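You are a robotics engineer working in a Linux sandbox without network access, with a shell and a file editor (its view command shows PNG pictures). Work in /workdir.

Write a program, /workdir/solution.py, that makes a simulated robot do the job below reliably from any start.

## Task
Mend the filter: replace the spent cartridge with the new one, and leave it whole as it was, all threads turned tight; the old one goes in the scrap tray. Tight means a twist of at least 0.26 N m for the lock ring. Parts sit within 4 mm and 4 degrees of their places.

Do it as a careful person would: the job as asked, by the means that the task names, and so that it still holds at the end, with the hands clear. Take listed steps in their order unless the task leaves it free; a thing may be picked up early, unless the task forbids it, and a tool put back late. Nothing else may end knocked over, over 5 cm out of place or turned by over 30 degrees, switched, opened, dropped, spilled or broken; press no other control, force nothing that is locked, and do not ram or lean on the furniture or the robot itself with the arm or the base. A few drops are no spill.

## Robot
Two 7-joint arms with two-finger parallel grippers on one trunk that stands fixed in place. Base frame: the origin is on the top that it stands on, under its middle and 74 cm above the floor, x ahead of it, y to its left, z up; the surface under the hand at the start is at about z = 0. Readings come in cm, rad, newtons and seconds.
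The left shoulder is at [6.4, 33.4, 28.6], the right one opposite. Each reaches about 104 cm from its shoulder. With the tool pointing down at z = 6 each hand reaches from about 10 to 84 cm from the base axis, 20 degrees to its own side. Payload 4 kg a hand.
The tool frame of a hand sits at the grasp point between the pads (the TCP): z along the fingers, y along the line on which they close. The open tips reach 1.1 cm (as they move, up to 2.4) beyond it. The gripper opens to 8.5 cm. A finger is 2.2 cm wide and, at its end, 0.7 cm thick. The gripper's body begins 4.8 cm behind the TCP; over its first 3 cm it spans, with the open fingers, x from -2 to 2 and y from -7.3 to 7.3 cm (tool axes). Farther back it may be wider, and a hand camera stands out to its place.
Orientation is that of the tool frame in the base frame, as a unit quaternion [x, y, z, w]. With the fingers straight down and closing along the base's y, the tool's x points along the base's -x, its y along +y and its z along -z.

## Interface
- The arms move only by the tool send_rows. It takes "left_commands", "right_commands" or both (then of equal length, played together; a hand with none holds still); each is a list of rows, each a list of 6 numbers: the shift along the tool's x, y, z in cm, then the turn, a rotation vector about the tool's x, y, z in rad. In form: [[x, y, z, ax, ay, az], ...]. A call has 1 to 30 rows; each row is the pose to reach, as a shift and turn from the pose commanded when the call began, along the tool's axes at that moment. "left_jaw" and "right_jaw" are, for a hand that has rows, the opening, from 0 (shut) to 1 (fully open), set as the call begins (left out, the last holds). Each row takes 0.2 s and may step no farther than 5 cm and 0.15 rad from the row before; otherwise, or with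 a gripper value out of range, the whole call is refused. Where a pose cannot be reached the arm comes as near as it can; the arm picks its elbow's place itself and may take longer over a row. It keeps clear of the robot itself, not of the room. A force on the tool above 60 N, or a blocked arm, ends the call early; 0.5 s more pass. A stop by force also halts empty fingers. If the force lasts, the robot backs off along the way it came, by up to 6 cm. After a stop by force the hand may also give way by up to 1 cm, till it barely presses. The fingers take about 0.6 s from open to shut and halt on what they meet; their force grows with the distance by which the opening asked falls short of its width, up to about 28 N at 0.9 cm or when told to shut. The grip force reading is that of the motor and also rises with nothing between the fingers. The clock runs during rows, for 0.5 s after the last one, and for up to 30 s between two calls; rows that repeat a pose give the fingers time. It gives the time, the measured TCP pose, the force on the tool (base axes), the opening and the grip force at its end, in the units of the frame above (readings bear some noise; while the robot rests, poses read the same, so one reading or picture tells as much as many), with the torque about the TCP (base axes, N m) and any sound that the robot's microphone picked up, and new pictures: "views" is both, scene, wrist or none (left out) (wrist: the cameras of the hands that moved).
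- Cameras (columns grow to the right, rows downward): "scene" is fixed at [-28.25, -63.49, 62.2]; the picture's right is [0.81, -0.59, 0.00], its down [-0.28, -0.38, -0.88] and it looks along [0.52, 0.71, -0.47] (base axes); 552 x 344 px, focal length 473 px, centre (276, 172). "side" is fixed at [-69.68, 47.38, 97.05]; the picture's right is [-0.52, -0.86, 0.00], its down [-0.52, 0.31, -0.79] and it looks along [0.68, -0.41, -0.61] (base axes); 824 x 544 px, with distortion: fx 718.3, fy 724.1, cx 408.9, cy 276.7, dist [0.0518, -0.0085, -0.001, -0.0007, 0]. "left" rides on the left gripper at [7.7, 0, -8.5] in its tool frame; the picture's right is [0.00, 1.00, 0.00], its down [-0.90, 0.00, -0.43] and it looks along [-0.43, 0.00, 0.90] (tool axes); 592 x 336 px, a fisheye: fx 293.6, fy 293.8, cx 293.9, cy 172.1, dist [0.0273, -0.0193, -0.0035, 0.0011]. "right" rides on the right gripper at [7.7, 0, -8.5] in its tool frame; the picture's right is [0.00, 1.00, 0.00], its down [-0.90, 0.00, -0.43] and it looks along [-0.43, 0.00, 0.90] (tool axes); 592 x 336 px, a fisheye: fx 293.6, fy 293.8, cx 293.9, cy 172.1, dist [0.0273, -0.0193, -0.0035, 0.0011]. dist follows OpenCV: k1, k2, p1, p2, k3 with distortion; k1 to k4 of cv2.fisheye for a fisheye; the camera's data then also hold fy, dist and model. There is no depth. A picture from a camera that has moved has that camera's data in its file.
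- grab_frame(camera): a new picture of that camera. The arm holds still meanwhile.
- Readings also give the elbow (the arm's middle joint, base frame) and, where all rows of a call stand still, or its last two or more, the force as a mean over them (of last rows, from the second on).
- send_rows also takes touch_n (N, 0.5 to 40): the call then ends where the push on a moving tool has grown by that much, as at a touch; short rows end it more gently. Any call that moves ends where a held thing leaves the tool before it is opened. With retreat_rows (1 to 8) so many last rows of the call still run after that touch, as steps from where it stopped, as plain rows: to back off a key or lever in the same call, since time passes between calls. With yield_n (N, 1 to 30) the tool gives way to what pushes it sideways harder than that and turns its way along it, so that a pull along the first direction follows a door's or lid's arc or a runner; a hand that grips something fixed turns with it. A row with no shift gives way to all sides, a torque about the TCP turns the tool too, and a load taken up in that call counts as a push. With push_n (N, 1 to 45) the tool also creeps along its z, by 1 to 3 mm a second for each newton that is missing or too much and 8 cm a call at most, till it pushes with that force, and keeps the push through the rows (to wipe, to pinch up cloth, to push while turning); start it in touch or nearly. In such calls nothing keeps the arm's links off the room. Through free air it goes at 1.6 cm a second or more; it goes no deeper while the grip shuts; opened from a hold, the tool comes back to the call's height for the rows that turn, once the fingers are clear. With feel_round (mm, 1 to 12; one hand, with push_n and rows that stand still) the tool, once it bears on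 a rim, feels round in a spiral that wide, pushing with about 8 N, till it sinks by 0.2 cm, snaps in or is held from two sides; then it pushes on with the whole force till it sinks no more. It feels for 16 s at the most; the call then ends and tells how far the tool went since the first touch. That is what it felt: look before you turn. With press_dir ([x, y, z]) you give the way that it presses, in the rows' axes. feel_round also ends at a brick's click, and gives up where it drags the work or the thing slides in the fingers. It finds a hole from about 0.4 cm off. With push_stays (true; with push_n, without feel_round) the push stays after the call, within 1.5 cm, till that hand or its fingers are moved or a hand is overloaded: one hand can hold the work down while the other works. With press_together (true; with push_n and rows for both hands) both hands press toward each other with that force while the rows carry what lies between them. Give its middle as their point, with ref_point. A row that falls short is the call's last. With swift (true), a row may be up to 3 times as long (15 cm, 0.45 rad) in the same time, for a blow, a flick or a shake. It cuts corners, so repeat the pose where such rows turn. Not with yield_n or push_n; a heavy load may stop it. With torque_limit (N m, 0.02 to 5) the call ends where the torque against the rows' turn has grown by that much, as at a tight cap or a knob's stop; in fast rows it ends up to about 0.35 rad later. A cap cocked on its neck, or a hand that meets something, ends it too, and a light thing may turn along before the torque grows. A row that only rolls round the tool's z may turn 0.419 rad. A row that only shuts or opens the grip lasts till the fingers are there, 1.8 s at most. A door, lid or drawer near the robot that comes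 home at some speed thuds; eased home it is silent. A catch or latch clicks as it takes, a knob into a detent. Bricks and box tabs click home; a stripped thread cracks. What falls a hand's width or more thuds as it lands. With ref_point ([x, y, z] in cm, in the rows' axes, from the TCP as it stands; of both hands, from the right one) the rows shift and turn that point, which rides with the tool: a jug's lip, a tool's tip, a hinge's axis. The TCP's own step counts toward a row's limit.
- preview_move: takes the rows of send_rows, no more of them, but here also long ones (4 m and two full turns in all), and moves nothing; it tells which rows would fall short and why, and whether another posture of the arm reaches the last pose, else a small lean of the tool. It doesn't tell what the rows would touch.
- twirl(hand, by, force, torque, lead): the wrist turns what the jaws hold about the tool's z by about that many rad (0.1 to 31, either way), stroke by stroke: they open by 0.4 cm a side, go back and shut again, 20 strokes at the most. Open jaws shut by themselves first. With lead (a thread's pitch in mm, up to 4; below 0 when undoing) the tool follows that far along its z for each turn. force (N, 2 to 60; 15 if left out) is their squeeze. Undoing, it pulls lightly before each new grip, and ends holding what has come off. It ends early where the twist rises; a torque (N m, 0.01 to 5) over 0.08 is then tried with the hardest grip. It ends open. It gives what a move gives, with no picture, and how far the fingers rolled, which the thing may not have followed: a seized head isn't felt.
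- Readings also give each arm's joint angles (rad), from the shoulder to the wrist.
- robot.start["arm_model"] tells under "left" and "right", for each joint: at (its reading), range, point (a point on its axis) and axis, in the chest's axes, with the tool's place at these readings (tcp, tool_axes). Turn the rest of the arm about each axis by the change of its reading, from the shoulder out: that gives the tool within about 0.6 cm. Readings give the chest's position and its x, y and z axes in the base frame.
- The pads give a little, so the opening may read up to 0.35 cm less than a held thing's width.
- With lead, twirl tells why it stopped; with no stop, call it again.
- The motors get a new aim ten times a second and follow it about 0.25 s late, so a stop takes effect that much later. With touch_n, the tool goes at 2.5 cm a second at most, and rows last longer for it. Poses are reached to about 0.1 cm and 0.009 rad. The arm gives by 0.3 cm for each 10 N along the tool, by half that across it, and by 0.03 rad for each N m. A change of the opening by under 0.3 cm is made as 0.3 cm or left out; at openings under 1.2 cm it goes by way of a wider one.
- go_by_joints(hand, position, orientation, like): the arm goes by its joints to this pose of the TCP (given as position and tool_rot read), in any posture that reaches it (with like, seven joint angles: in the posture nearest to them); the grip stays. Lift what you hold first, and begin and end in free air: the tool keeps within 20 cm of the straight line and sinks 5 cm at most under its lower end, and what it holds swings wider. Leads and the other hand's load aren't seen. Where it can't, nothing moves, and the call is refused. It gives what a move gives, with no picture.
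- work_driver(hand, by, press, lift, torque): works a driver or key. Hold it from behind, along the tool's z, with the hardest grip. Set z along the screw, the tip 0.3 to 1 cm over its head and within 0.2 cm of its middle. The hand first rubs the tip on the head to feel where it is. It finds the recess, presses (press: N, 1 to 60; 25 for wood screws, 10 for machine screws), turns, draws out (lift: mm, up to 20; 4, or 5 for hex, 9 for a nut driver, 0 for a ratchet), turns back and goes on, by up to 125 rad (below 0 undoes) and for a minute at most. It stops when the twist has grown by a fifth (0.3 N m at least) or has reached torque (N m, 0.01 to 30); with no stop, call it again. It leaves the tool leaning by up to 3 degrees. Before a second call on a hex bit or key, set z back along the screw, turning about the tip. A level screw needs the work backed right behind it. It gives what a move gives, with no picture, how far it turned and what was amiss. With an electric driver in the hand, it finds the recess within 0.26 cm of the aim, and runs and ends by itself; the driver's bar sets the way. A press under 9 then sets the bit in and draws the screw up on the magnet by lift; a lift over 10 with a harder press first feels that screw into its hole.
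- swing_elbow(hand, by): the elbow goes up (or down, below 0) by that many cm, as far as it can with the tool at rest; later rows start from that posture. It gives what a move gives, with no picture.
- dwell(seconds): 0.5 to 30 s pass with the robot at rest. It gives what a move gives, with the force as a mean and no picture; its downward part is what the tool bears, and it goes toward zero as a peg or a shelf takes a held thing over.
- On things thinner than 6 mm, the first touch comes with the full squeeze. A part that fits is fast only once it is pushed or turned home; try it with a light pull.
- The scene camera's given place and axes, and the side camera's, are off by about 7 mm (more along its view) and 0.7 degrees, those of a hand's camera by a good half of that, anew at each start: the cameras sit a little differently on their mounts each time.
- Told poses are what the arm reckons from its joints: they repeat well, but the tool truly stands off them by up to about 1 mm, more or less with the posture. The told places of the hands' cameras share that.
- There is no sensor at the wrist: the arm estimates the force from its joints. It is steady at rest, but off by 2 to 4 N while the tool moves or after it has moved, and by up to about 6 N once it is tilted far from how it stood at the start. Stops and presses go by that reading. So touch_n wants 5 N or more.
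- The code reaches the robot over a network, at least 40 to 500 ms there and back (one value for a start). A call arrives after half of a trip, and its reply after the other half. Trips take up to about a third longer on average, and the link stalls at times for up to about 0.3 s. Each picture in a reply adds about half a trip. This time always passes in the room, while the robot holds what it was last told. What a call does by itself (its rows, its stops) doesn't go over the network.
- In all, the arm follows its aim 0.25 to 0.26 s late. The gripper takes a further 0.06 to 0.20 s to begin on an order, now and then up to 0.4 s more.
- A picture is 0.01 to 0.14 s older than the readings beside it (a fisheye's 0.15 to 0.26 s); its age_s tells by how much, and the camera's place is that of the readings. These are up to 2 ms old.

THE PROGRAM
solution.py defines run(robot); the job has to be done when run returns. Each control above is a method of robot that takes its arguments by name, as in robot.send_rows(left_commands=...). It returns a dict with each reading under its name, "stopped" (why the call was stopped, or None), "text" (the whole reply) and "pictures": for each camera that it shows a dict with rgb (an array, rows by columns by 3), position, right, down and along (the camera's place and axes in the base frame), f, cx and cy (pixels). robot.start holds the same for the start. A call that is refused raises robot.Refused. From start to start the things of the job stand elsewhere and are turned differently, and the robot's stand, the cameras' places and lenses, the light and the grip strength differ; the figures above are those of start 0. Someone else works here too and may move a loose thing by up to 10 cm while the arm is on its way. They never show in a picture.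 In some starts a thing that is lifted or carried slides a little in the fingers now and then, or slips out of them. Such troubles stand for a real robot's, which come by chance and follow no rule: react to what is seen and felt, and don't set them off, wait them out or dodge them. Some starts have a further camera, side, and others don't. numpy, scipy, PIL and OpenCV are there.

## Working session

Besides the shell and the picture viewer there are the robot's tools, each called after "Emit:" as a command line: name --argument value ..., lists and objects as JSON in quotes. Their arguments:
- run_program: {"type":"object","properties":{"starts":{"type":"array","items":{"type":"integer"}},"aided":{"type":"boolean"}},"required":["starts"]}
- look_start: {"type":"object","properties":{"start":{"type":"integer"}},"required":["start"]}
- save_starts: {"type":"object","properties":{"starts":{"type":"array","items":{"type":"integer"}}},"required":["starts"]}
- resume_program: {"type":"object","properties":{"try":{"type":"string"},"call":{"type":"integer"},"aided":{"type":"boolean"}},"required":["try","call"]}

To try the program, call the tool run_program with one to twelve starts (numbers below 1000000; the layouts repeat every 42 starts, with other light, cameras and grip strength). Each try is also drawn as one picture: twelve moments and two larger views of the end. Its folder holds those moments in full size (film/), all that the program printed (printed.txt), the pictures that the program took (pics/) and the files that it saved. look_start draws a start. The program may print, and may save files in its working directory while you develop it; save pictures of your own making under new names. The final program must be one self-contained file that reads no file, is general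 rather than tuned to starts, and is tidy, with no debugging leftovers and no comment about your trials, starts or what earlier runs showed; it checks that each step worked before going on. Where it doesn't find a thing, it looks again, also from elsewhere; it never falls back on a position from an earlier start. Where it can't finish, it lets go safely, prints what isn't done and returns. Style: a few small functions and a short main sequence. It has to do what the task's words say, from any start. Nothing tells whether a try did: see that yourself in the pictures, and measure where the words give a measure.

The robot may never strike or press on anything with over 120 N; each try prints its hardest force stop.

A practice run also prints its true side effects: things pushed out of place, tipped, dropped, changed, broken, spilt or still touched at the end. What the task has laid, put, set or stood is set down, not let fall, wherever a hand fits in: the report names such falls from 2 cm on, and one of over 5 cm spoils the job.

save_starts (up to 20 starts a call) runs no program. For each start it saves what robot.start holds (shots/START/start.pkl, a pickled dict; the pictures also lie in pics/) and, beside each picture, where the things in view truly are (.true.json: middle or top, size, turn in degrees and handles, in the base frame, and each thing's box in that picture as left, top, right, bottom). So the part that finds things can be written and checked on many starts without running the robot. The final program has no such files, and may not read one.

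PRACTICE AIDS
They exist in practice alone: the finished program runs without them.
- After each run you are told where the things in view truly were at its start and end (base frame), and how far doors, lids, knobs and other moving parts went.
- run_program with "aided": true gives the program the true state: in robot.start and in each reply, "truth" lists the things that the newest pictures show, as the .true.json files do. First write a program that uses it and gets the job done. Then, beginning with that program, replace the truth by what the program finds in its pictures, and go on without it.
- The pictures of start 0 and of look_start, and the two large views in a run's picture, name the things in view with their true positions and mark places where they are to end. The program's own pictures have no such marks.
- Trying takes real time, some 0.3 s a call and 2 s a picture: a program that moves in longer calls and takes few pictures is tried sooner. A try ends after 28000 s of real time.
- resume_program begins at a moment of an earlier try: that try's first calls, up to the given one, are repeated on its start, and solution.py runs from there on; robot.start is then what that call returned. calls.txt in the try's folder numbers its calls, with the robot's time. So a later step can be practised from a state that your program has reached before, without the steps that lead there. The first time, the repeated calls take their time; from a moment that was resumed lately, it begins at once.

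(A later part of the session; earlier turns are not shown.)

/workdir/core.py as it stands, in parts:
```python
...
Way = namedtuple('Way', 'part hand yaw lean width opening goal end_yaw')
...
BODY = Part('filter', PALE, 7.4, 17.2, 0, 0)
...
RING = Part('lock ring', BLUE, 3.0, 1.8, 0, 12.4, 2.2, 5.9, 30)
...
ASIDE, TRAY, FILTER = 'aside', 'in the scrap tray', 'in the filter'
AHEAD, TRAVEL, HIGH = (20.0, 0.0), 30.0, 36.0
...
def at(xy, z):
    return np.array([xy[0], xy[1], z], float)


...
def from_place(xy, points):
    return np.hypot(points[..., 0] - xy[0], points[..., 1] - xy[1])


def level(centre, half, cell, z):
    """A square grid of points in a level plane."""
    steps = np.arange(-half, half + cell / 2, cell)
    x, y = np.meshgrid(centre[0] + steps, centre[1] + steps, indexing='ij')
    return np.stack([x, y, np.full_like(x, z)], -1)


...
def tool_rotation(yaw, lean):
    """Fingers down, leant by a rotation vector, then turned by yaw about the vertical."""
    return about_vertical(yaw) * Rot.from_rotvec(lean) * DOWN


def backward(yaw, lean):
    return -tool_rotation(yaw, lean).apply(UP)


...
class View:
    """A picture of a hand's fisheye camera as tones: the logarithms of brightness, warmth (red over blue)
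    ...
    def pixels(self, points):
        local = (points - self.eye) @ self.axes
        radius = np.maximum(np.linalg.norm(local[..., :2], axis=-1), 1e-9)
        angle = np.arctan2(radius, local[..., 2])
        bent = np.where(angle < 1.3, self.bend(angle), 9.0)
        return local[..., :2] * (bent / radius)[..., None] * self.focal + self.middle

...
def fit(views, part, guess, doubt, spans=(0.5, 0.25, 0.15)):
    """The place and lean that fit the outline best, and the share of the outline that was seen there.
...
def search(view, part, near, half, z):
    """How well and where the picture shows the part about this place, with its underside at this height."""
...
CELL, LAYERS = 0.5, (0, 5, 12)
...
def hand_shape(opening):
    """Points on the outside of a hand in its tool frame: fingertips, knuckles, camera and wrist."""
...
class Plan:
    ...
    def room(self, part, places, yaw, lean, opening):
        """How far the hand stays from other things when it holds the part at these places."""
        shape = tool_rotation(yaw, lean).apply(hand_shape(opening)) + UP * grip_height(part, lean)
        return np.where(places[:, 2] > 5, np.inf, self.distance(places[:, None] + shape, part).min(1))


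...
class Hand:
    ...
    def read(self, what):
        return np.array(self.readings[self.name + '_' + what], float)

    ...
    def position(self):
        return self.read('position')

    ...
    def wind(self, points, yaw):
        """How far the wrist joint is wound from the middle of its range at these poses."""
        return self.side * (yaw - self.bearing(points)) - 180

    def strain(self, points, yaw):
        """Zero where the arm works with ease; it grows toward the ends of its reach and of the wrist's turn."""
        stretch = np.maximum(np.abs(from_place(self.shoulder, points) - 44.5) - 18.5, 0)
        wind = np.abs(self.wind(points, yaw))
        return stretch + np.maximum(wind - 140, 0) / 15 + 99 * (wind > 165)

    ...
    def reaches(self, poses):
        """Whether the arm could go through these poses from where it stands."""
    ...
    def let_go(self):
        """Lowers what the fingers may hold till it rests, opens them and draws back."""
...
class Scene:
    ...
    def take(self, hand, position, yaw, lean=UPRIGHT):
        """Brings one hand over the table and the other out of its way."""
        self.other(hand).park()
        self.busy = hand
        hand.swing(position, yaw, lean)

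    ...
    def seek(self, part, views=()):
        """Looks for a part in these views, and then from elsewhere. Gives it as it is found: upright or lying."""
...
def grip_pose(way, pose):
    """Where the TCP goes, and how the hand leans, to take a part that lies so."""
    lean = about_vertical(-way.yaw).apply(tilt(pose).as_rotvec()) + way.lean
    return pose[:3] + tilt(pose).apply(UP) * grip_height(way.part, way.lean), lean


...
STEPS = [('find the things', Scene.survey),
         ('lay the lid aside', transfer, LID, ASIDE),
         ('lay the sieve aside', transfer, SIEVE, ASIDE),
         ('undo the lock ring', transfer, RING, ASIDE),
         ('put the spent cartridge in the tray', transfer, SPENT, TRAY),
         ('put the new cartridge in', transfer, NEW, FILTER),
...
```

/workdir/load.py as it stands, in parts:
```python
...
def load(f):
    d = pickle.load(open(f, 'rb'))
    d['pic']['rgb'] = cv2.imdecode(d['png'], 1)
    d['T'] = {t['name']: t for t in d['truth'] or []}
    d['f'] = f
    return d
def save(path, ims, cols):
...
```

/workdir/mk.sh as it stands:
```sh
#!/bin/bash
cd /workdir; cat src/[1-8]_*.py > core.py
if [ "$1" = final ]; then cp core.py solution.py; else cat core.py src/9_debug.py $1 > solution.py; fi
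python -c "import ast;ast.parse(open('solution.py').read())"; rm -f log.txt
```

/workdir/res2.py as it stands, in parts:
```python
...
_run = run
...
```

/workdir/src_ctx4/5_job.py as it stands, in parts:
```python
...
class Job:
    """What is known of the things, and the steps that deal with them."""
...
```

View /workdir/runs/048_start81/film.png

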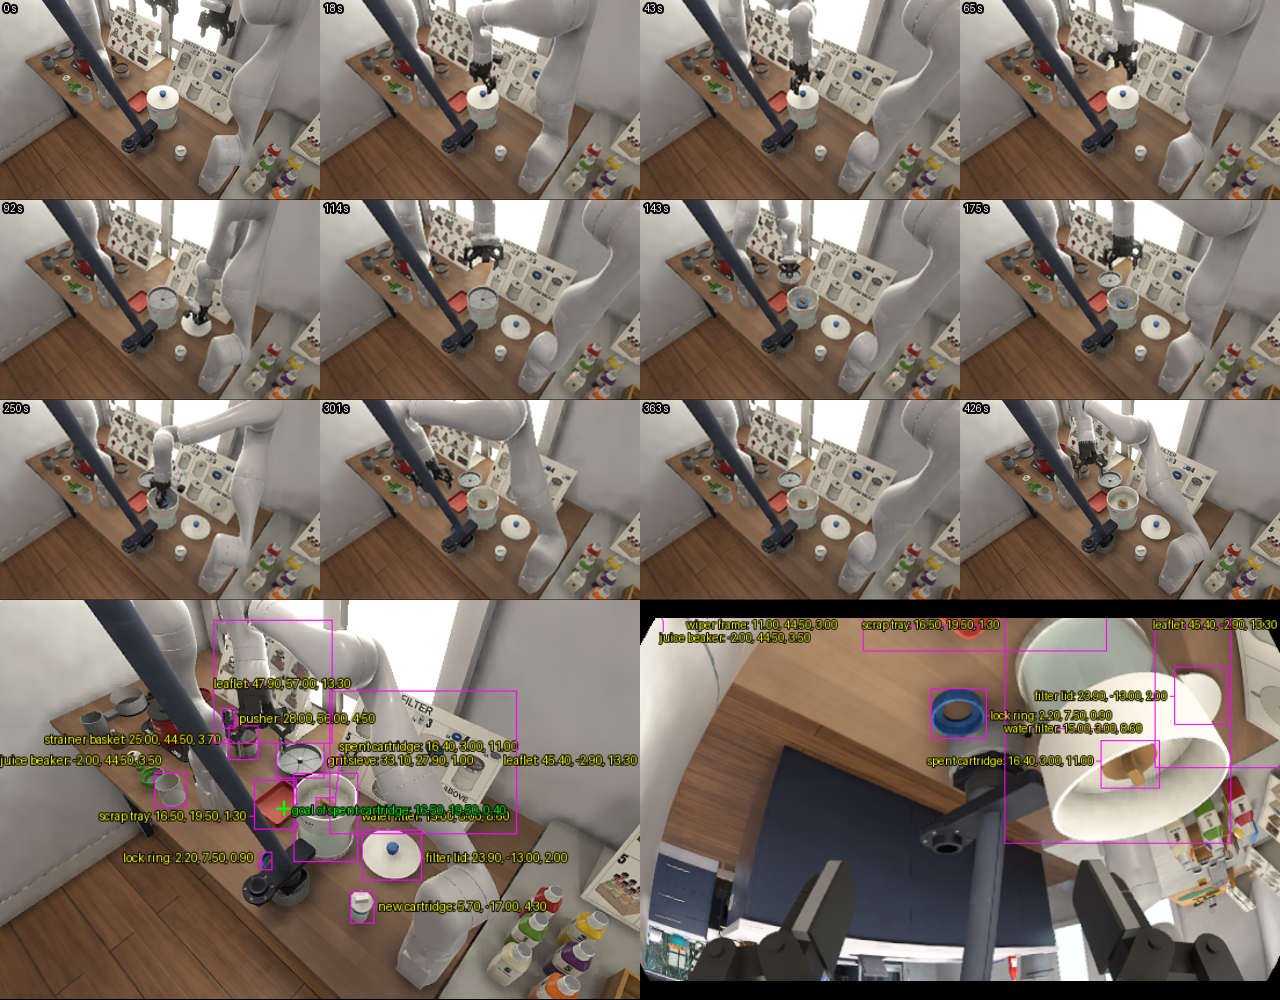

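```bash
cd /workdir && python sm.py 048 | grep -v TWISTS | cut -c1-260; grep -h LETGO runs/048*/log.txt | head -20; for r in runs/048*; do echo -n "${r:9}: "; grep TWISTS $r/log.txt | awk '{printf "%s ", $3}'; echo; done
```

```text
== 048_start81  423.4
    261.5 stop send_rows right [-2.03 17. 23.92] w 3.46 stopped in row 4 (right hand): the held thing left the tool; the commanded pose is now the 
    278.2 v030 loc [2.94 7.73 0.29] tilt 13 turn 0 err [0.74 0.23 0.29] tilt 180 yaw -115.0 BAD
    337.9 v034 loc [2.8 7.79 0.5 ] tilt 13 turn 0 err [0.6 0.29 0.5 ] tilt 180 yaw -115.0 BAD
    390.9 v037 loc [2.28 7.55 0.5 ] tilt 0 turn 0 err [0.08 0.05 0.5 ] tilt 180 yaw -115.0 BAD
    399.3 v038 loc [2.67 7.7 0.2 ] tilt 12 turn 0 err [0.47 0.2 0.2 ] tilt 180 yaw -115.0 BAD
    416.3 v040 loc [2.71 7.64 0.4 ] tilt 15 turn 0 err [0.51 0.14 0.4 ] tilt 180 yaw -115.0 BAD
   lid:r-15@24,-13 r4.0 | sie:l45@33,28 r4.1 | loc:r15@-2,17 r3.0 | loc:r-135p0,-0.2@-1,14 r-2.4 n3 | loc:r-135p0,-0.4@-5,14 r-1.4 | loc:r-135p0,-0.4@-5,14 r-1.6 | loc:r-135p0,-0.4@-5,14 r-1.6
   ring/body [(0, -90)]
== 048_start82  704.4
   lid:l-15@19,-17 r4.1 | sie:r-45@-1,16 r1.8 | loc:r-75@30,25 r1.9 | spe:r-91 r2.5 | new:l160 r1.0 | loc:r-75 r2.1 | sie:r45 r2.3 | lid:l-15 r4.1
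   ring/body [(0, -90), (-5, -89), (-19, -93)]
== 048_start83  702.8
   lid:r-15@34,17 r3.4 | sie:r15@0,16 r1.8 | loc:r-15@23,-11 r1.8 | spe:r-90 r1.6 | new:l-15 r3.7 | loc:r-15 r1.5 | sie:r-45 r2.7 | lid:r-15 r3.6
   ring/body [(0, -90), (-6, -91), (-19, -94)]
== 048_start85  719.8
   lid:l-15@18,-15 r4.1 | sie:r-15@34,19 r3.7 | loc:r15@0,16 r2.3 | spe:r-89 r0.9 | new:l147p0,-0.2 r1.4 | loc:r45 r2.2 | sie:r-15 r3.7 | lid:l-15 r4.2
   ring/body [(0, -90), (-4, -91), (-19, -92)]
== 048_start86  717.8
    130.6 hang sie used [ 0. 0. -0.27] true [-0.09 0.03 -0.21] 0
    241.4 hang loc used [0.26 0. 0.28] true [-0.02 0.03 -0.07] 1
   lid:l-15@27,-22 r6.1 | sie:r-15@6,15 r2.0 | loc:l135@7,-14 r2.9 | spe:r-91 r4.4 | new:l49 r3.9 | loc:l135 r2.7 | sie:r-225 r2.6 | lid:l-15 r6.1
   ring/body [(0, -90), (-12, -91), (-22, -92)]
== 048_start87  919.6
    295.2 stop send_rows right [ 6.89 13.97 7.64] w 0.68 stopped in row 12 (right hand): the held thing left the tool; the commanded pose is now th 
    413.1 stop send_rows left [20.17 -3.76 30. ] w 0.0 stopped in row 6 (left hand): the held thing left the tool; the commanded pose is now the 
    906.8 hang lid used [ 0. 0. -0.44] true [ 0.01 0.15 -0.4 ] 0
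   lid:r-15@39,19 r4.5 | sie:l-15@30,-24 r4.2 | loc:r-135@7,14 r2.9 | spe:r-89 r4.2 | new:l113 r2.4 | new:r-8p0.4,0 r-0.9 | loc:r-105 r1.6 | sie:l-15 r4.2 | sie:l-15 r3.9 | lid:r-15 r4.5
   ring/body [(0, -90), (1, -90), (-13, -93)]
== 048_start88  766.4
    86.4 hang lid used [ 0. 0. -0.26] true [ 0.09 0. -0.3 ] 0
   lid:l-15@23,-14 r4.4 | sie:l45@34,26 r4.3 | loc:r15@-1,16 r2.5 | spe:r-90 r1.3 | new:l34 r2.2 | loc:r45 r2.4 | sie:l45 r4.4 | lid:l-15 r4.6
   ring/body [(0, -90), (-3, -90), (-16, -92)]
== 048_start89  733.6
   lid:l-15@16,-15 r3.8 | sie:r-15@34,22 r4.0 | loc:r-165@-2,17 r2.4 | spe:r-91 r2.0 | new:l99p0,-0.2 r1.1 | new:l86p0,-0.2 r-1.0 | loc:r-165 r2.4 | sie:r-15 r4.0 | lid:l-15 r3.8
   ring/body [(0, -90), (-5, -89), (-19, -91)]
== 048_start90  937.1
    409.5 stop send_rows left [ 14.47 -14.9 25.14] w 0.0 stopped in row 5 (left hand): the held thing left the tool; the commanded pose is now the 
    467.8 v047 new [20.01 -9.84 31.71] tilt 0 turn 62 err [0.21 0.56 0.21] tilt 8 yaw -121.0 BAD
    470.1 v048 new [20.01 -9.84 31.71] tilt 0 turn 59 err [0.21 0.56 0.21] tilt 8 yaw -121.0 BAD
    473.6 v049 new [20.01 -9.85 31.71] tilt 0 turn 61 err [0.21 0.55 0.21] tilt 8 yaw -121.0 BAD
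    476.7 v050 new [20.03 -9.82 31.71] tilt 0 turn 61 err [0.23 0.58 0.21] tilt 8 yaw -121.0 BAD
    572.9 hang new used [ 0. 0. -0.73] true [-0.02 0.15 -1.06] 2
   lid:l-15@26,-26 r3.5 | sie:r-45@-1,16 r1.9 | loc:r-45@41,-27 r3.0 | spe:r-89 r1.5 | new:l151 r3.7 | new:l40p0,-0.2 r0.5 | new:l61 r0.6 | loc:r-45 r3.1 | sie:r-195 r2.1 | lid:l-15 r3.4
   ring/body [(0, -90), (-13, -90), (-23, -91)]
== 048_start92  738.2
   lid:l-15@26,-18 r5.4 | sie:l45@34,25 r4.7 | loc:r15@-1,16 r2.5 | spe:r-90 r1.3 | new:l45 r2.5 | loc:r45 r2.5 | sie:l45 r4.7 | lid:l-15 r5.3
   ring/body [(0, -90), (-2, -90), (-14, -91)]
== 048_start93  747.9
   lid:r-45@-1,16 r1.7 | sie:l15@0,-16 r1.8 | loc:l45@19,-13 r2.2 | spe:r-90 r2.0 | new:l-1 r-0.4 | loc:l45 r2.2 | sie:l45 r2.7 | lid:r-165 r2.2
   ring/body [(0, -90), (-2, -90), (-15, -90)]
== 048_start94  837.3
   lid:r-15@39,18 r4.4 | sie:l15@10,-14 r3.7 | loc:r-135@7,14 r2.9 | spe:r-90 r4.9 | new:l61 r3.9 | new:l62 r4.1 | new:l61 r4.1 | loc:r-135 r2.8 | sie:l15 r3.6 | lid:r-15 r4.4
   ring/body [(0, -90), (-2, -90), (-17, -92)]
 515.4   LETGO right [ 25.49 -13.94  10.14] w 1.0 force 26.6
 407.7   LETGO left [ 22.33 -17.67   9.7 ] w 0.99 force 42.7
 474.7   LETGO left [ 22.24 -17.69   9.72] w 0.99 force 43.4
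start81: 
start82: 0.65 0.80 
start83: 0.57 0.82 
start85: 0.70 0.95 
start86: 0.70 0.66 0.49 
start87: 0.83 
start88: 0.56 0.75 0.68 
start89: 0.47 0.95 
start90: 0.56 0.56 0.57 
start92: 0.48 0.71 0.62 
start93: 0.47 0.60 0.66 
start94: 0.59 0.81 
```

```bash
cd /workdir && awk '$1>370 && $1<530' runs/048_start94/log.txt | cut -c1-190; echo; awk '$1>400 && $1<600' runs/048_start90/log.txt | cut -c1-190
```

```text
 372.7   v043 new [ 22.38 -17.69   0.  ] tilt 0 turn 61 err [-0.02  0.11  0.  ] tilt 0 yaw 60.0 
 375.4   v044 new [ 22.33 -17.7    0.  ] tilt 0 turn 61 err [-0.07  0.1   0.  ] tilt 0 yaw 60.0 
 386.6   hang new used [0. 0. 0.] true [-0.01 -0.05 -0.01] 0
 392.9   stop send_rows left [21.42  3.04 20.44] w 0.99 stopped in row 15 (left hand): the force on the tool changed by as much as was asked; the  
 397.1   hang new used [0. 0. 0.] true [-0.02 -0.03  0.07] 0
 407.7   stop send_rows left [ 22.33 -17.67   9.7 ] w 0.99 stopped in row 11 (left hand): the force on the tool changed by as much as was asked; the  
 407.7   LETGO left [ 22.33 -17.67   9.7 ] w 0.99 force 42.7
 408.8   stop send_rows left [ 22.33 -17.68   9.7 ] w 0.99 stopped in row 3 (left hand): the force on the tool changed by as much as was asked; the c 
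 423.2   v047 new [ 22.27 -17.72   0.  ] tilt 0 turn 62 err [-0.03  0.08  0.  ] tilt 0 yaw 61.0 
 430.3 WAY new cartridge in the filter left yaw 62.0 90.0 pitch 0 w 1.0 goal [21.45  3.11  6.7 ] room 4.1 previews 1
 430.3   v048 fil [21.41  3.13  0.  ] tilt 0 turn 0 err [-0.09  0.13  0.  ] tilt 0 yaw -90.0 
 433.2   v049 new [ 22.29 -17.65   0.  ] tilt 0 turn 62 err [-0.01  0.15  0.  ] tilt 0 yaw 61.0 
 439.8   v050 new [ 22.25 -17.67   0.  ] tilt 0 turn 61 err [-0.05  0.13  0.  ] tilt 0 yaw 61.0 
 442.5   v051 new [ 22.26 -17.66   0.  ] tilt 0 turn 61 err [-0.04  0.14  0.  ] tilt 0 yaw 61.0 
 453.6   hang new used [0. 0. 0.] true [ 0.07 -0.02 -0.06] 0
 459.9   stop send_rows left [21.3   3.18 20.8 ] w 0.99 stopped in row 14 (left hand): the force on the tool changed by as much as was asked; the  
 464.0   hang new used [0. 0. 0.] true [ 0.03  0.02 -0.07] 0
 474.7   stop send_rows left [ 22.24 -17.69   9.72] w 0.99 stopped in row 11 (left hand): the force on the tool changed by as much as was asked; the  
 474.7   LETGO left [ 22.24 -17.69   9.72] w 0.99 force 43.4
 475.8   stop send_rows left [ 22.24 -17.72   9.72] w 0.99 stopped in row 3 (left hand): the force on the tool changed by as much as was asked; the c 
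 485.1   v054 new [ 22.26 -17.61   0.02] tilt 0 turn 61 err [-0.04  0.09  0.02] tilt 0 yaw 62.0 
 488.4 WAY new cartridge in the filter left yaw 61.0 90.0 pitch 0 w 1.0 goal [21.41  3.13  6.7 ] room 4.1 previews 1
 488.4   v055 fil [21.41  3.15  0.  ] tilt 0 turn 0 err [-0.09  0.15  0.  ] tilt 0 yaw -90.0 
 491.3   v056 new [ 22.22 -17.62   0.02] tilt 0 turn 61 err [-0.08  0.08  0.02] tilt 0 yaw 62.0 
 497.8   v057 new [ 22.18 -17.65   0.02] tilt 0 turn 62 err [-0.12  0.05  0.02] tilt 0 yaw 62.0 
 500.6   v058 new [ 22.15 -17.68   0.02] tilt 0 turn 62 err [-0.15  0.02  0.02] tilt 0 yaw 62.0 
 511.7   hang new used [0. 0. 0.] true [ 0.03 -0.08 -0.01] 0
 521.1   stop send_rows left [21.44  3.15 16.45] w 0.99 stopped in row 3 (left hand): the force on the tool changed by as much as was asked; the c 
 525.8   v060 new [21.44  3.2   6.7 ] tilt 0 turn 90 err [-0.06  0.1   0.  ] tilt 0 yaw 90.0 

 401.0   v042 new [ 14.51 -14.87   0.  ] tilt 0 turn 149 err [ 0.01 -0.07  0.  ] tilt 0 yaw 150.0 
 409.5   stop send_rows left [ 14.47 -14.9   25.14] w 0.0 stopped in row 5 (left hand): the held thing left the tool; the commanded pose is now the  
 419.1   v043 new-lying [ 25.47 -14.1    0.  ] tilt 0 turn 40 err [ 0.17 -0.    0.  ] tilt 85 yaw -25.0 
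 425.4 WAY new cartridge in the filter left yaw 40.0 31.0 pitch 0,-0.2 w 4.15 goal [16.56  2.93 25.  ] room 0.5 previews 1
 425.4   v044 fil [16.52  2.93  0.  ] tilt 0 turn 0 err [ 0.02 -0.07  0.  ] tilt 0 yaw -90.0 
 428.8   v045 new-lying [ 25.47 -14.1    0.  ] tilt 0 turn 40 err [ 0.17 -0.    0.  ] tilt 85 yaw -25.0 
 438.4   v046 new-lying [ 25.47 -13.9    0.  ] tilt 0 turn 40 err [0.17 0.2  0.  ] tilt 85 yaw -25.0 
 467.8   v047 new [20.01 -9.84 31.71] tilt 0 turn 62 err [0.21 0.56 0.21] tilt 8 yaw -121.0 BAD
 470.1   v048 new [20.01 -9.84 31.71] tilt 0 turn 59 err [0.21 0.56 0.21] tilt 8 yaw -121.0 BAD
 473.6   v049 new [20.01 -9.85 31.71] tilt 0 turn 61 err [0.21 0.55 0.21] tilt 8 yaw -121.0 BAD
 476.7   v050 new [20.03 -9.82 31.71] tilt 0 turn 61 err [0.23 0.58 0.21] tilt 8 yaw -121.0 BAD
 494.8   hang new used [0. 0. 0.] true [ 0.14 -0.44 -0.2 ] 8
 500.4   stop send_rows right [16.5   3.02 23.14] w 1.0 stopped in row 8 (right hand): the force on the tool changed by as much as was asked; the  
 504.6   hang new used [0. 0. 0.] true [-0.18 -0.51 -0.23] 8
 515.4   stop send_rows right [ 25.49 -13.94  10.14] w 1.0 stopped in row 9 (right hand): the force on the tool changed by as much as was asked; the  
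 515.4   LETGO right [ 25.49 -13.94  10.14] w 1.0 force 26.6
 516.5   stop send_rows right [ 25.5  -13.93  10.14] w 1.0 stopped in row 2 (right hand): the force on the tool changed by as much as was asked; the  
 530.8   v053 new [ 25.11 -14.86   0.44] tilt 0 turn 61 err [0.11 0.14 0.44] tilt 0 yaw -118.0 
 547.9 WAY new cartridge in the filter left yaw 61.0 91.0 pitch 0 w 1.0 goal [16.52  2.93  6.7 ] room 0.6 previews 1
 547.9   v054 fil [16.56  2.93  0.  ] tilt 0 turn 0 err [ 0.06 -0.07  0.  ] tilt 0 yaw -90.0 
 551.1   v055 new [ 25.07 -15.12   0.44] tilt 0 turn 62 err [ 0.07 -0.12  0.44] tilt 0 yaw -118.0 
 557.9   v056 new [ 25.   -15.12   0.44] tilt 0 turn 61 err [-0.   -0.12  0.44] tilt 0 yaw -118.0 
 561.1   v057 new [ 24.97 -15.21   0.44] tilt 0 turn 61 err [-0.03 -0.21  0.44] tilt 0 yaw -118.0 
 572.9   hang new used [ 0.    0.   -0.73] true [-0.02  0.15 -1.06] 2
 582.5   stop send_rows left [16.49  2.83 17.5 ] w 1.0 stopped in row 2 (left hand): the force on the tool changed by as much as was asked; the c 
 587.5   v059 new [16.55  3.05  6.7 ] tilt 0 turn 91 err [ 0.05 -0.05  0.  ] tilt 0 yaw -89.0 
 599.3 WAY lock ring in the filter right yaw -45 -45.0 pitch 0 w 5.9 goal [16.55  3.05 12.85] room 3.1 previews 1
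 599.3   v060 fil [16.5   3.14  0.  ] tilt 0 turn 0 err [0.   0.14 0.  ] tilt 0 yaw -90.0 
```

```bash
cd /workdir
for f in runs/0*/log.txt; do grep -A2 'left the tool' $f | grep -v emul | grep -v '^--' | sed "s#^#${f:5:12} #" | sed -E 's/stopped in row.*//; s/ +/ /g' | cut -c1-150; done | grep -v WAY | head -90
```

```text
030_start28/ 630.1 stop send_rows right [ 38. -26.98 24.75] w 0.0 
030_start28/ 640.6 v066 sie [ 37.61 -27.2 0. ] tilt 0 turn 30 err [0.01 0. 0. ] tilt 0 yaw -90.0 
030_start28/ 705.9 stop send_rows left [ 21.91 -14.07 30.07] w 0.0 
030_start28/ 714.2 v077 lid [ 22.1 -14.01 0. ] tilt 0 turn 0 err [-0.1 -0.01 0. ] tilt 0 yaw -102.0 
030_start7/l 774.7 stop send_rows left [ 3.73 -21.69 20.71] w 0.0 
030_start7/l 785.5 v041 new [10.64 1.82 12.1 ] tilt 0 turn 2 err [ 0.74 27.32 14.2 ] tilt 85 yaw -120.0 BAD
032_start21/ 340.7 stop send_rows left [ 8.2 -9.66 12.69] w 0.0 
032_start21/ 351.2 v042 new [ 8.45 -9.68 0. ] tilt 0 turn 44 err [0.15 0.02 0. ] tilt 0 yaw 45.0 
036_start11/ 737.8 stop send_rows left [ 27.35 -15.75 23.74] w 0.0 
036_start11/ 746.1 v079 new-lying 0.59 [23.35 -5.35 0. ] tilt 0 turn 32 err [0.05 0.15 0. ] tilt 85 yaw -63.0 
037_start45/ 386.1 stop send_rows left [19.21 -8.5 29.88] w 0.0 
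037_start45/ 393.9 v044 new [21.69 1.6 8.2 ] tilt 0 turn 8 err [-5.61 21. 9.2 ] tilt 67 yaw -78.0 BAD
037_start84/ 408.0 stop send_rows left [ 11.08 -15.46 30.08] w 0.0 
037_start84/ 420.8 v043 new [ 9.12 -14.7 0. ] tilt 0 turn 106 err [ 0.02 -0. 0. ] tilt 0 yaw 108.0 
037_start98/ 122.7 stop send_rows left [16.52 2.91 21.66] w 0.0 
037_start98/ 137.2 v022 sie [16.54 2.84 15.6 ] tilt 0 turn 28 err [ 0.04 -0.06 -0. ] tilt 0 yaw -91.0 
037_start98/ 652.5 stop send_rows left [ 24.93 -26.02 30. ] w 0.0 
037_start98/ 665.5 v064 sie [ 25.13 -26.1 0. ] tilt 0 turn 22 err [ 0.03 -0.2 0. ] tilt 0 yaw -97.0 
039_start64/ 94.4 stop send_rows left [ 21.96 -16.03 30.01] w 0.0 
039_start64/ 104.4 v016 lid [ 22.82 -13.09 0. ] tilt 0 turn 0 err [ 0.02 -0.09 0. ] tilt 0 yaw -100.0 
039_start64/ 110.7 v017 sie [16.57 2.91 15.6 ] tilt 0 turn 30 err [ 0.07 -0.09 -0. ] tilt 0 yaw -90.0 
039_start64/ 415.4 stop send_rows left [ 9.01 -12.47 12.96] w 0.0 
039_start64/ 429.7 v043 new [ 9.05 -12.41 0. ] tilt 0 turn 80 err [ 0.15 -0.11 0. ] tilt 0 yaw 81.0 
041_start73/ 665.5 stop send_rows right [16.58 3.08 23.88] w 0.0 
041_start73/ 682.6 v062 sie [16.6 3.07 15.6 ] tilt 0 turn 30 err [ 0.1 0.07 -0. ] tilt 0 yaw -90.0 
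041_start75/ 92.0 stop send_rows left [ 15.97 -15.11 10.46] w 0.0 
041_start75/ 101.6 v017 lid [ 16.19 -15.08 0. ] tilt 0 turn 0 err [0.09 0.02 0. ] tilt 0 yaw -96.0 
041_start75/ 107.3 v018 sie [16.48 2.95 15.6 ] tilt 0 turn 29 err [-0.02 -0.05 -0. ] tilt 0 yaw -90.0 
041_start75/ 704.2 stop send_rows left [ 16.13 -15.17 19.37] w 0.0 
041_start75/ 722.5 v067 lid [ 16.01 -15.36 0. ] tilt 0 turn 0 err [ 0.11 -0.06 0. ] tilt 0 yaw -97.0 
048_start81/ 261.5 stop send_rows right [-2.03 17. 23.92] w 3.46 
048_start81/ 278.2 v030 loc [2.94 7.73 0.29] tilt 13 turn 0 err [0.74 0.23 0.29] tilt 180 yaw -115.0 BAD
048_start87/ 295.2 stop send_rows right [ 6.89 13.97 7.64] w 0.68 
048_start87/ 307.5 v030 loc [ 7.45 12.42 0. ] tilt 0 turn 0 err [ 0.15 -0.18 0. ] tilt 0 yaw -84.0 
048_start87/ 317.8 v031 spe [21.48 2.88 6.7 ] tilt 0 turn 91 err [-0.02 -0.12 0. ] tilt 0 yaw -90.0 
048_start87/ 413.1 stop send_rows left [20.17 -3.76 30. ] w 0.0 
048_start87/ 426.8 v043 new-lying [30.57 -4.36 0. ] tilt 0 turn 352 err [-0.03 0.14 0. ] tilt 85 yaw 83.0 
048_start90/ 409.5 stop send_rows left [ 14.47 -14.9 25.14] w 0.0 
048_start90/ 419.1 v043 new-lying [ 25.47 -14.1 0. ] tilt 0 turn 40 err [ 0.17 -0. 0. ] tilt 85 yaw -25.0 
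```

```bash
cd /workdir && cat load.py show.py sub.py; ls runs | sed 's/_start.*//' | uniq -c | tr '\n' ' '
```

```text
import pickle, glob, cv2, numpy as np
def load(f):
    d = pickle.load(open(f, 'rb'))
    d['pic']['rgb'] = cv2.imdecode(d['png'], 1)
    d['T'] = {t['name']: t for t in d['truth'] or []}
    d['f'] = f
    return d
def save(path, ims, cols):
    h = max(i.shape[0] for i in ims); w = max(i.shape[1] for i in ims)
    M = np.zeros(((len(ims) + cols - 1) // cols * h, cols * w, 3), np.uint8)
    for k, i in enumerate(ims):
        i = np.nan_to_num(i).clip(0, 255).astype(np.uint8)
        if i.ndim == 2: i = np.dstack([i] * 3)
        M[k // cols * h:k // cols * h + i.shape[0], k % cols * w:k % cols * w + i.shape[1]] = i
    cv2.imwrite(path, M[..., ::-1])
import sys; from load import *
out=sys.argv[1]; cols=int(sys.argv[2]); sc=float(sys.argv[3]); ims=[]
for a in sys.argv[4:]:
    for f in sorted(glob.glob(a)):
        im=load(f)['pic']['rgb']; im=cv2.resize(im,None,fx=sc,fy=sc,interpolation=cv2.INTER_AREA if sc<1 else cv2.INTER_CUBIC)
        cv2.putText(im,f.replace('runs/','').replace('start','s')[:-4],(3,12),0,0.4,(255,255,0),1); ims.append(im)
save(out,ims,cols)
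def sub(f,a,b):
    f='/workdir/src/'+[n for n in __import__('os').listdir('/workdir/src') if n.startswith(str(f))][0]
    s=open(f).read(); assert s.count(a)==1,(f,a,s.count(a)); open(f,'w').write(s.replace(a,b))
      1 004       1 005       1 006       1 007       1 008       1 009       1 010       1 011       1 012       1 013       6 014       1 015       2 016       6 017       1 018       1 019       4 020       1 021       1 022       1 023      12 024       1 025       1 026       1 027       1 028       1 029       4 030       1 031       8 032       1 033       1 034       4 035       6 036      12 037       1 038      12 039       1 040      12 041       1 042       1 043       1 044       1 045       1 046       1 047      12 048 
```

```bash
cd /workdir && cat > ringcrop.py <<'E'
import sys; from load import *
import core as C
ims=[]
for a in sys.argv[1:]:
  for f in sorted(glob.glob(a)):
    d=load(f); t=d['T'].get('lock ring')
    if not t: continue
    v=C.View(d['pic'],d['mount'],d['wood'])
    c=np.array(t['centre'])+[0,0,0.9]
    g=C.level(c,4,0.04,c[2])
    im=cv2.remap(d['pic']['rgb'],v.pixels(g).astype(np.float32),None,cv2.INTER_CUBIC)
    cv2.putText(im,f[14:21]+' d%.0f t%d'%(np.linalg.norm(v.eye-c),t['tilt']),(3,12),0,0.4,(255,255,0),1); ims.append(im)
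save('m.png',ims[:30],6)
E
python ringcrop.py 'runs/048_start81/v03[0-9]*' 'runs/048_start81/v04*' 'runs/048_start87/*loc.pkl' 'runs/048_start87/v030*' 'runs/048_start88/*see_loc.pkl'
```

```text
(no output)
```

View /workdir/m.png

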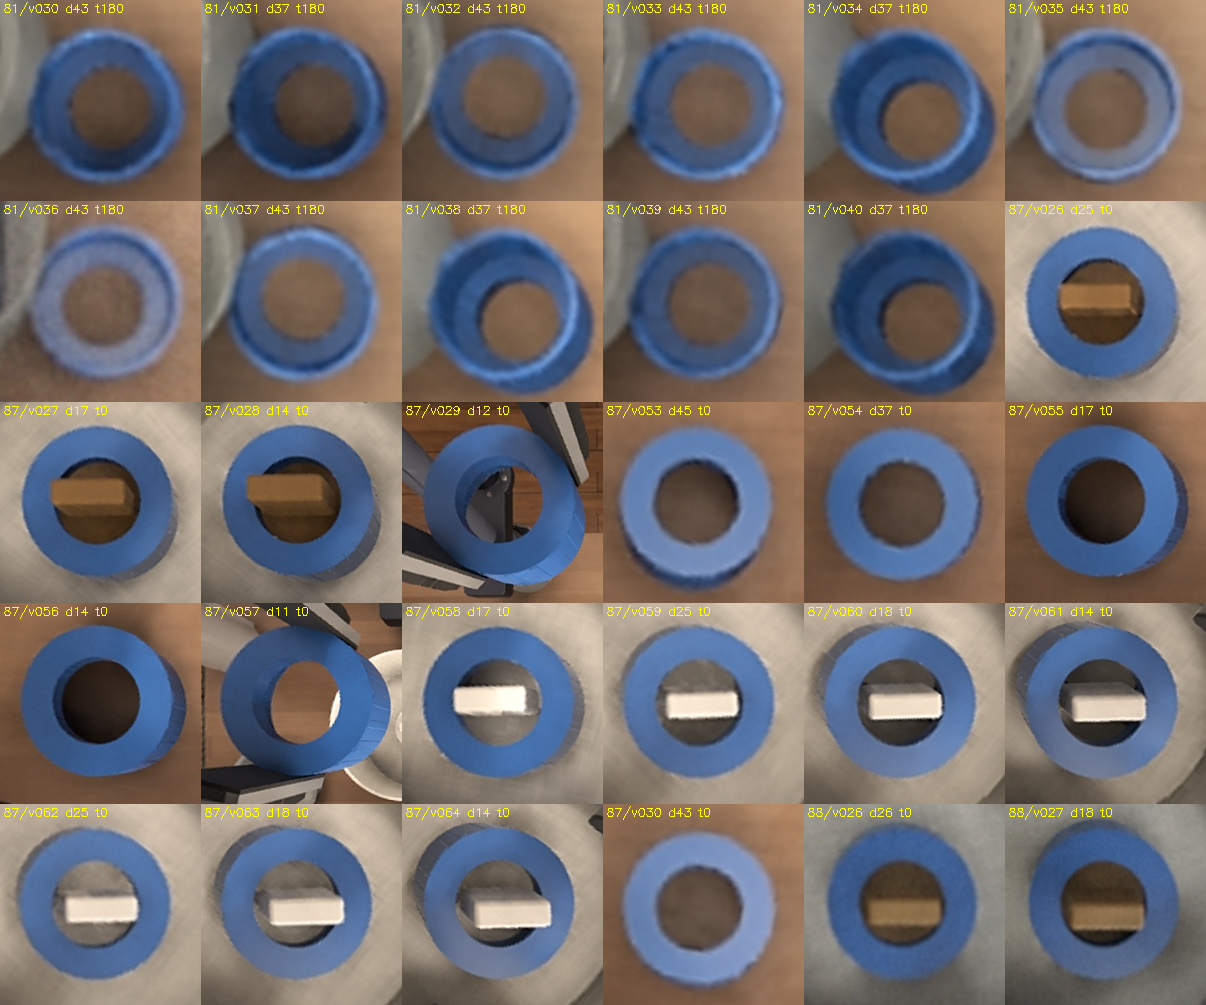

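```bash
cd /workdir && cat res2.py; grep -n "" runs/048_start81/calls.txt | sed -n '88,112p' | cut -c1-160
```

```text
"""python res2.py RUN TIME STEP > x.py : a run() that takes up the job at step STEP with what was known at TIME"""
import sys,re,base64,zlib; from load import *; from core import *
run,upto,step=sys.argv[1],float(sys.argv[2]),int(sys.argv[3])
fs=sorted(glob.glob(f'runs/{run}/v*.pkl')); M={}; first={}
for f in fs:
    d=load(f); M[d['hand']]=(d['mount'].tolist(),d['wood'].tolist()); first.setdefault(d['hand'],d)
names={'lid':'LID','sie':'SIEVE','loc':'RING','new':'NEW','spe':'SPENT','fil':'BODY'}
notes=[]
for l in open(f'runs/{run}/log.txt'):
    m=re.match(r'\s*([\d.]+)\s+v\d+ (\w\w\w)\S* \[(.*?)\] tilt \d+ turn (\S+)',l)
    if m and float(m[1])<=upto: notes.append((names[m[2]],[float(x) for x in m[3].split()]+[0,0,float(m[4])]))
class H:
    def __init__(s,side): s.shoulder=np.array([6.4,33.4*side,28.6])
P={BODY:np.array(notes[1][1]),NEW:np.array(next(p for n,p in notes if n=='NEW'))}
views=[View(first[h]['pic'],np.array(M[h][0]),np.array(M[h][1],np.float32)) for h in ('right','left')]
free=Plan(views,[H(-1),H(1)],P).free.astype(np.float16)
tray=locate_tray(views[1],P[BODY])
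print('''
import base64, zlib
_run = run
def run(robot):
    robot.start.setdefault('arm_model', {k: {'point': [[0, 0, 0], [6.3, 33.4 * s, 0]]} for k, s in (('left', 1), ('right', -1))})
    if 'chest position' not in robot.start: robot.start.update(robot.dwell(seconds=0.5))
    done = [0]
    def survey(job):
        _D['rd'] = job.left.readings; M = %r
        for h in job.hands: h.mount, h.wood = np.array(M[h.name][0]), np.array(M[h.name][1], np.float32)
        for n, p in %r: _note(job, globals()[n], np.array(p))
        job.plan = Plan.__new__(Plan); job.plan.poses = job.poses; job.tray = np.array(%r)
        job.plan.free = np.frombuffer(zlib.decompress(base64.b64decode(%r)), np.float16).reshape(%r).astype(float)
        job.busy = min(job.hands, key=lambda h: abs(h.position[1]))
    Job.survey = survey
    tr, ti = Job.transfer, Job.tighten
    def transfer(job, part, where):
        done[0] += 1
        if done[0] == %d:
            if job.busy.width < 8: job.poses[part] = np.r_[job.busy.position[:2], np.zeros(4)]
            job.let_go(job.busy); form = job.seek(part); saved = job.poses.pop(part)
            sk = job.seek
            def once(p, *a):
                job.seek = sk; job.poses[p] = saved; return form
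            job.seek = once
        if done[0] >= %d: tr(job, part, where)
    def tighten(job):
        done[0] += 1
        if done[0] >= %d: ti(job)
    Job.transfer, Job.tighten = transfer, tighten
    _run(robot)
''' % (M,notes,tray.tolist(),base64.b64encode(zlib.compress(free.tobytes())),free.shape,step,step,step))
88:88 250.2 s twirl
89:89 251.3 s send_rows
90:90 253.7 s send_rows
91:91 255.5 s send_rows
92:92 258.4 s send_rows
93:93 258.5 s grab_frame
94:94 261.5 s send_rows
95:95 263.2 s send_rows
96:96 264.8 s send_rows
97:97 266.4 s send_rows
98:98 267.7 s send_rows
99:99 278.2 s go_by_joints
100:100 278.3 s grab_frame
101:101 284.2 s go_by_joints
102:102 284.3 s preview_move
103:103 290.4 s go_by_joints
104:104 290.4 s preview_move
105:105 298.1 s go_by_joints
106:106 298.2 s preview_move
107:107 300.5 s send_rows
108:108 300.6 s grab_frame
109:109 309.6 s send_rows
110:110 311.9 s send_rows
111:111 313.5 s send_rows
112:112 320.0 s go_by_joints
```

```bash
cd /workdir && python - <<'E'
s=open('res2.py').read()
a=s.index("    Job.survey = survey"); b=s.index("''' % (M,notes")
s=s[:a]+'''    def first(job):
        _, step, *args = keep[0]
        if step is transfer:
            part = args[0]
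            if job.busy.width < 8: job.poses[part] = np.r_[job.busy.position[:2], np.zeros(4)]
            job.busy.let_go(); form = job.seek(part); saved = job.poses.pop(part); sk = job.seek
            def once(p, *a):
                job.seek = sk; job.poses[p] = saved; return form
            job.seek = once
    keep = [STEPS[i] for i in %r]
    STEPS[:] = [('survey', survey), ('first', first)] + keep
    _run(robot)
'''+s[b:].replace('step,step,step','step')
s=s.replace("int(sys.argv[3])","eval(sys.argv[3])").replace("    done = [0]\n","").replace('TIME STEP >','TIME [STEPS] >')
open('res2.py','w').write(s)
E
python show.py m.png 3 0.75 'runs/048_start81/v03[0-9]*' | head
```

```text
(no output)
```

View /workdir/m.png

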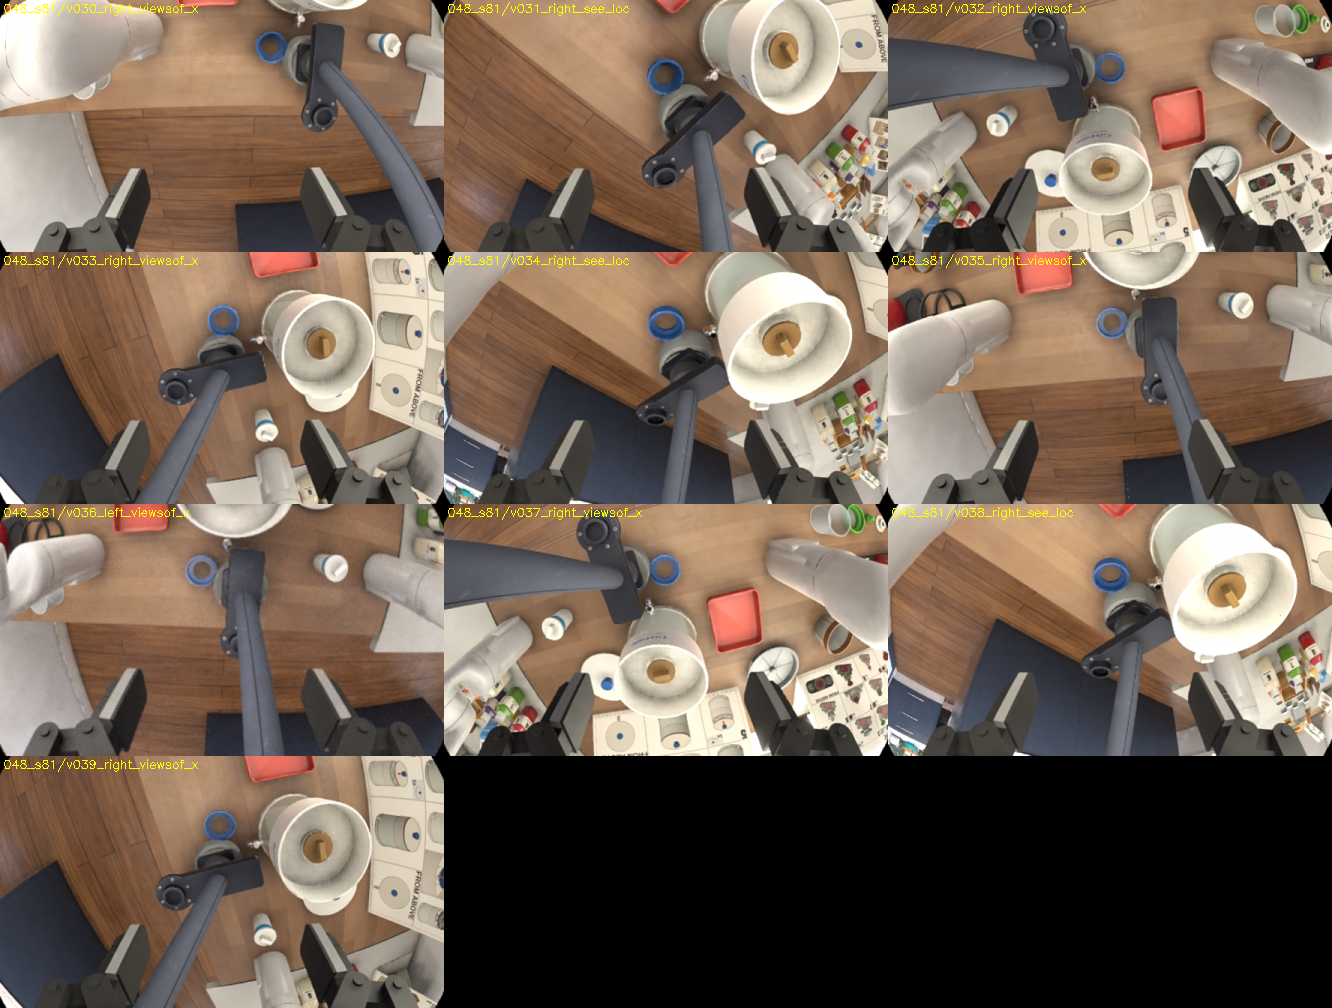

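```bash
cd /workdir && ./mk.sh && python res2.py 048_start81 260 '[3]' > x.py && cat >> x.py <<'E'
def transfer(scene, part, where):
    pose = scene.poses[RING] = np.array([2.25, 7.55, 0, 0, 0, 0.])
    for z, layer in zip(LAYERS, scene.plan.free):
        print('layer', z)
        for x in range(-10, 11, 2): print(' '.join('%3d' % round(layer[int((x + 27) * 2), int((y + 42) * 2)]) for y in range(-10, 21, 2)))
    for hand in scene.hands:
        for yaw in range(-255, 256, 30):
            home = at(scene.poses[BODY], HIGH)
            if abs(hand.wind(pose, yaw)) > 160: continue
            y = yaw - hand.side * (hand.wind(home, yaw) - np.clip(hand.wind(home, yaw), -150, 150))
            scene.take(hand, home, y); out = []
            for lean in [(0, 0, 0), (0, .2, 0), (0, -.2, 0), (0, .4, 0), (0, -.4, 0), (.2, 0, 0), (-.2, 0, 0)]:
                way = Way(RING, hand, yaw, lean, 5.9, 7.7, None, None)
                point, l = grip_pose(way, pose)
                above = np.r_[point + backward(yaw, l) * (TRAVEL - point[2]), yaw, l]
                ok = hand.reaches([above, np.r_[point, yaw, l]])
                shape = tool_rotation(yaw, lean).apply(hand_shape(7.7)) + point
                rf = np.where(shape[:, 2] < 18, from_place(scene.poses[BODY], shape) - 7.4, 9).min()
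                out.append('%s%4.1f/%4.1f' % ('*' if ok else ' ', scene.plan.room(RING, pose[None, :3], yaw, lean, 7.7)[0], rf))
            print(hand.name[0], yaw, 's%.0f' % hand.strain(pose, yaw), ' '.join(out))
STEPS[3] = ('x', transfer, RING, ASIDE)
E
./mk.sh x.py
```

```text
(no output)
```

Emit:
resume_program --try "048_start81" --call 98 --aided true

```text
start 81: the program ran to its end; ended at 360 s after 18 calls; force stops 0; side effects: none; picture: runs/049_start81/film.png
truly, at the start (base frame, cm): new cartridge middle [5.7, -17.0, 4.3], turned -41.0 degrees; grit sieve middle [16.5, 3.0, 16.6], turned -90.0 degrees; filter lid middle [16.5, 3.0, 18.9], turned -90.0 degrees; scrap top [16.5, 19.5, 0.4], turned -90.0 degrees; leaflet middle [45.4, -2.9, 13.3], turned -90.0 degrees; water filter middle [15.0, 3.0, 8.6], turned -90.0 degrees
truly, at the end (base frame, cm): new cartridge middle [5.7, -17.0, 4.3], turned -41.0 degrees; grit sieve middle [33.1, 27.9, 1.0], turned -90.0 degrees; filter lid middle [23.9, -13.0, 2.0], turned -90.0 degrees; lock ring middle [2.2, 7.5, 0.9], turned -115.0 degrees; spent cartridge middle [16.5, 3.0, 11.0], turned -90.0 degrees; scrap top [16.5, 19.5, 0.4], turned -90.0 degrees; juice bottle middle [31.5, -46.5, 6.4], turned -90.0 degrees; juice bottle middle [31.5, -55.0, 6.4], turned -90.0 degrees; leaflet middle [47.9, 57.0, 13.3], turned -90.0 degrees; juice bottle middle [23.5, -46.5, 6.4], turned -90.0 degrees; juice bottle middle [23.5, -55.0, 6.4], turned -90.0 degrees; pusher middle [28.0, 56.0, 4.5], turned -90.0 degrees; strainer basket middle [25.0, 44.5, 3.7], turned -90.0 degrees; juice bottle middle [15.5, -46.5, 6.4], turned -90.0 degrees; juice bottle middle [15.5, -55.0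, 6.4], turned -90.0 degrees
Stopped: the lock ring was not found. Not done: first; x
```

```bash
cd /workdir && python show.py m.png 3 0.75 'runs/049_start81/v*' && cat > t1.py <<'E'
import sys; from load import *; from core import *
np.set_printoptions(precision=2,suppress=True)
for a in sys.argv[1:]:
  for f in sorted(glob.glob(a)):
    d=load(f); v=View(d['pic'],d['mount'],d['wood'])
    s,g=search(v,RING,(2.2,7.5),12,0)
    flat, fs = fit([v], RING, g, (0.5, 0.5, 0, 0, 0))
    free, rs = fit([v], RING, g, (0.5, 0.5, 1, 0.1, 0.1), (0.8, 0.5, 0.25, 0.15))
    print(f[5:],'%.2f'%s,g[:2],flat[:2],'%.2f'%fs,free,'%.2f'%rs, 'lock ring' in d['T'])
E
python t1.py 'runs/049_start81/v*' 'runs/048_start81/v03*'
```

```text
049_start81/v001_right_viewsof_x.pkl 0.02 [2.7 7.4] [2.4  7.36] 0.28 [ 2.41  7.49 -0.69  0.06 -0.04] 0.28 True
049_start81/v002_left_viewsof_x.pkl 0.13 [2.25 7.7 ] [2.4  7.46] 0.29 [ 1.99  8.23 -1.76  0.22 -0.04] 0.42 True
049_start81/v003_right_viewsof_x.pkl 0.33 [2.55 7.4 ] [2.54 7.14] 0.40 [ 2.32  7.31 -0.86 -0.   -0.08] 0.61 True
049_start81/v004_left_viewsof_x.pkl 0.10 [2.25 7.85] [2.46 7.55] 0.27 [ 2.1   7.65 -0.56 -0.12  0.02] 0.33 True
049_start81/v005_right_viewsof_x.pkl 0.05 [2.25 7.55] [2.55 7.5 ] 0.26 [ 2.17  7.61 -0.58  0.07  0.12] 0.30 True
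049_start81/v006_left_viewsof_x.pkl 0.13 [2.25 7.7 ] [2.42 7.57] 0.33 [ 2.1   7.8  -0.48  0.24  0.06] 0.43 True
048_start81/v030_right_viewsof_x.pkl 0.63 [2.4 7.7] [2.45 7.68] 0.54 [ 2.92  7.72  0.33 -0.04 -0.21] 0.76 True
048_start81/v031_right_see_loc.pkl 0.66 [2.4 7.7] [2.32 7.57] 0.76 [2.32 7.74 0.43 0.02 0.02] 0.80 True
048_start81/v032_right_viewsof_x.pkl 0.42 [2.25 7.55] [2.32 7.53] 0.72 [ 2.5   7.59 -1.95  0.09  0.  ] 0.80 True
048_start81/v033_right_viewsof_x.pkl 0.56 [2.4 7.7] [2.38 7.66] 0.72 [ 2.29  7.3  -1.29 -0.02  0.13] 0.74 True
048_start81/v034_right_see_loc.pkl 0.57 [2.85 8.  ] [2.39 7.53] 0.68 [ 2.79  7.79  0.5  -0.18  0.12] 0.66 True
048_start81/v035_right_viewsof_x.pkl 0.19 [2.4  7.55] [2.62 7.56] 0.41 [ 2.29  7.69 -1.48  0.16 -0.09] 0.76 True
048_start81/v036_left_viewsof_x.pkl 0.13 [2.25 7.7 ] [2.42 7.58] 0.31 [ 2.13  7.94 -1.3   0.17 -0.02] 0.37 True
048_start81/v037_right_viewsof_x.pkl 0.48 [2.25 7.55] [2.38 7.55] 0.83 [ 2.55  7.33 -2.15 -0.05 -0.01] 0.77 True
048_start81/v038_right_see_loc.pkl 0.60 [2.7 8. ] [2.53 7.65] 0.47 [ 2.64  7.68  0.11  0.03 -0.08] 0.90 True
048_start81/v039_right_viewsof_x.pkl 0.51 [2.25 7.55] [2.28 7.51] 0.82 [ 2.03  6.98 -1.16 -0.19  0.21] 0.80 True
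```

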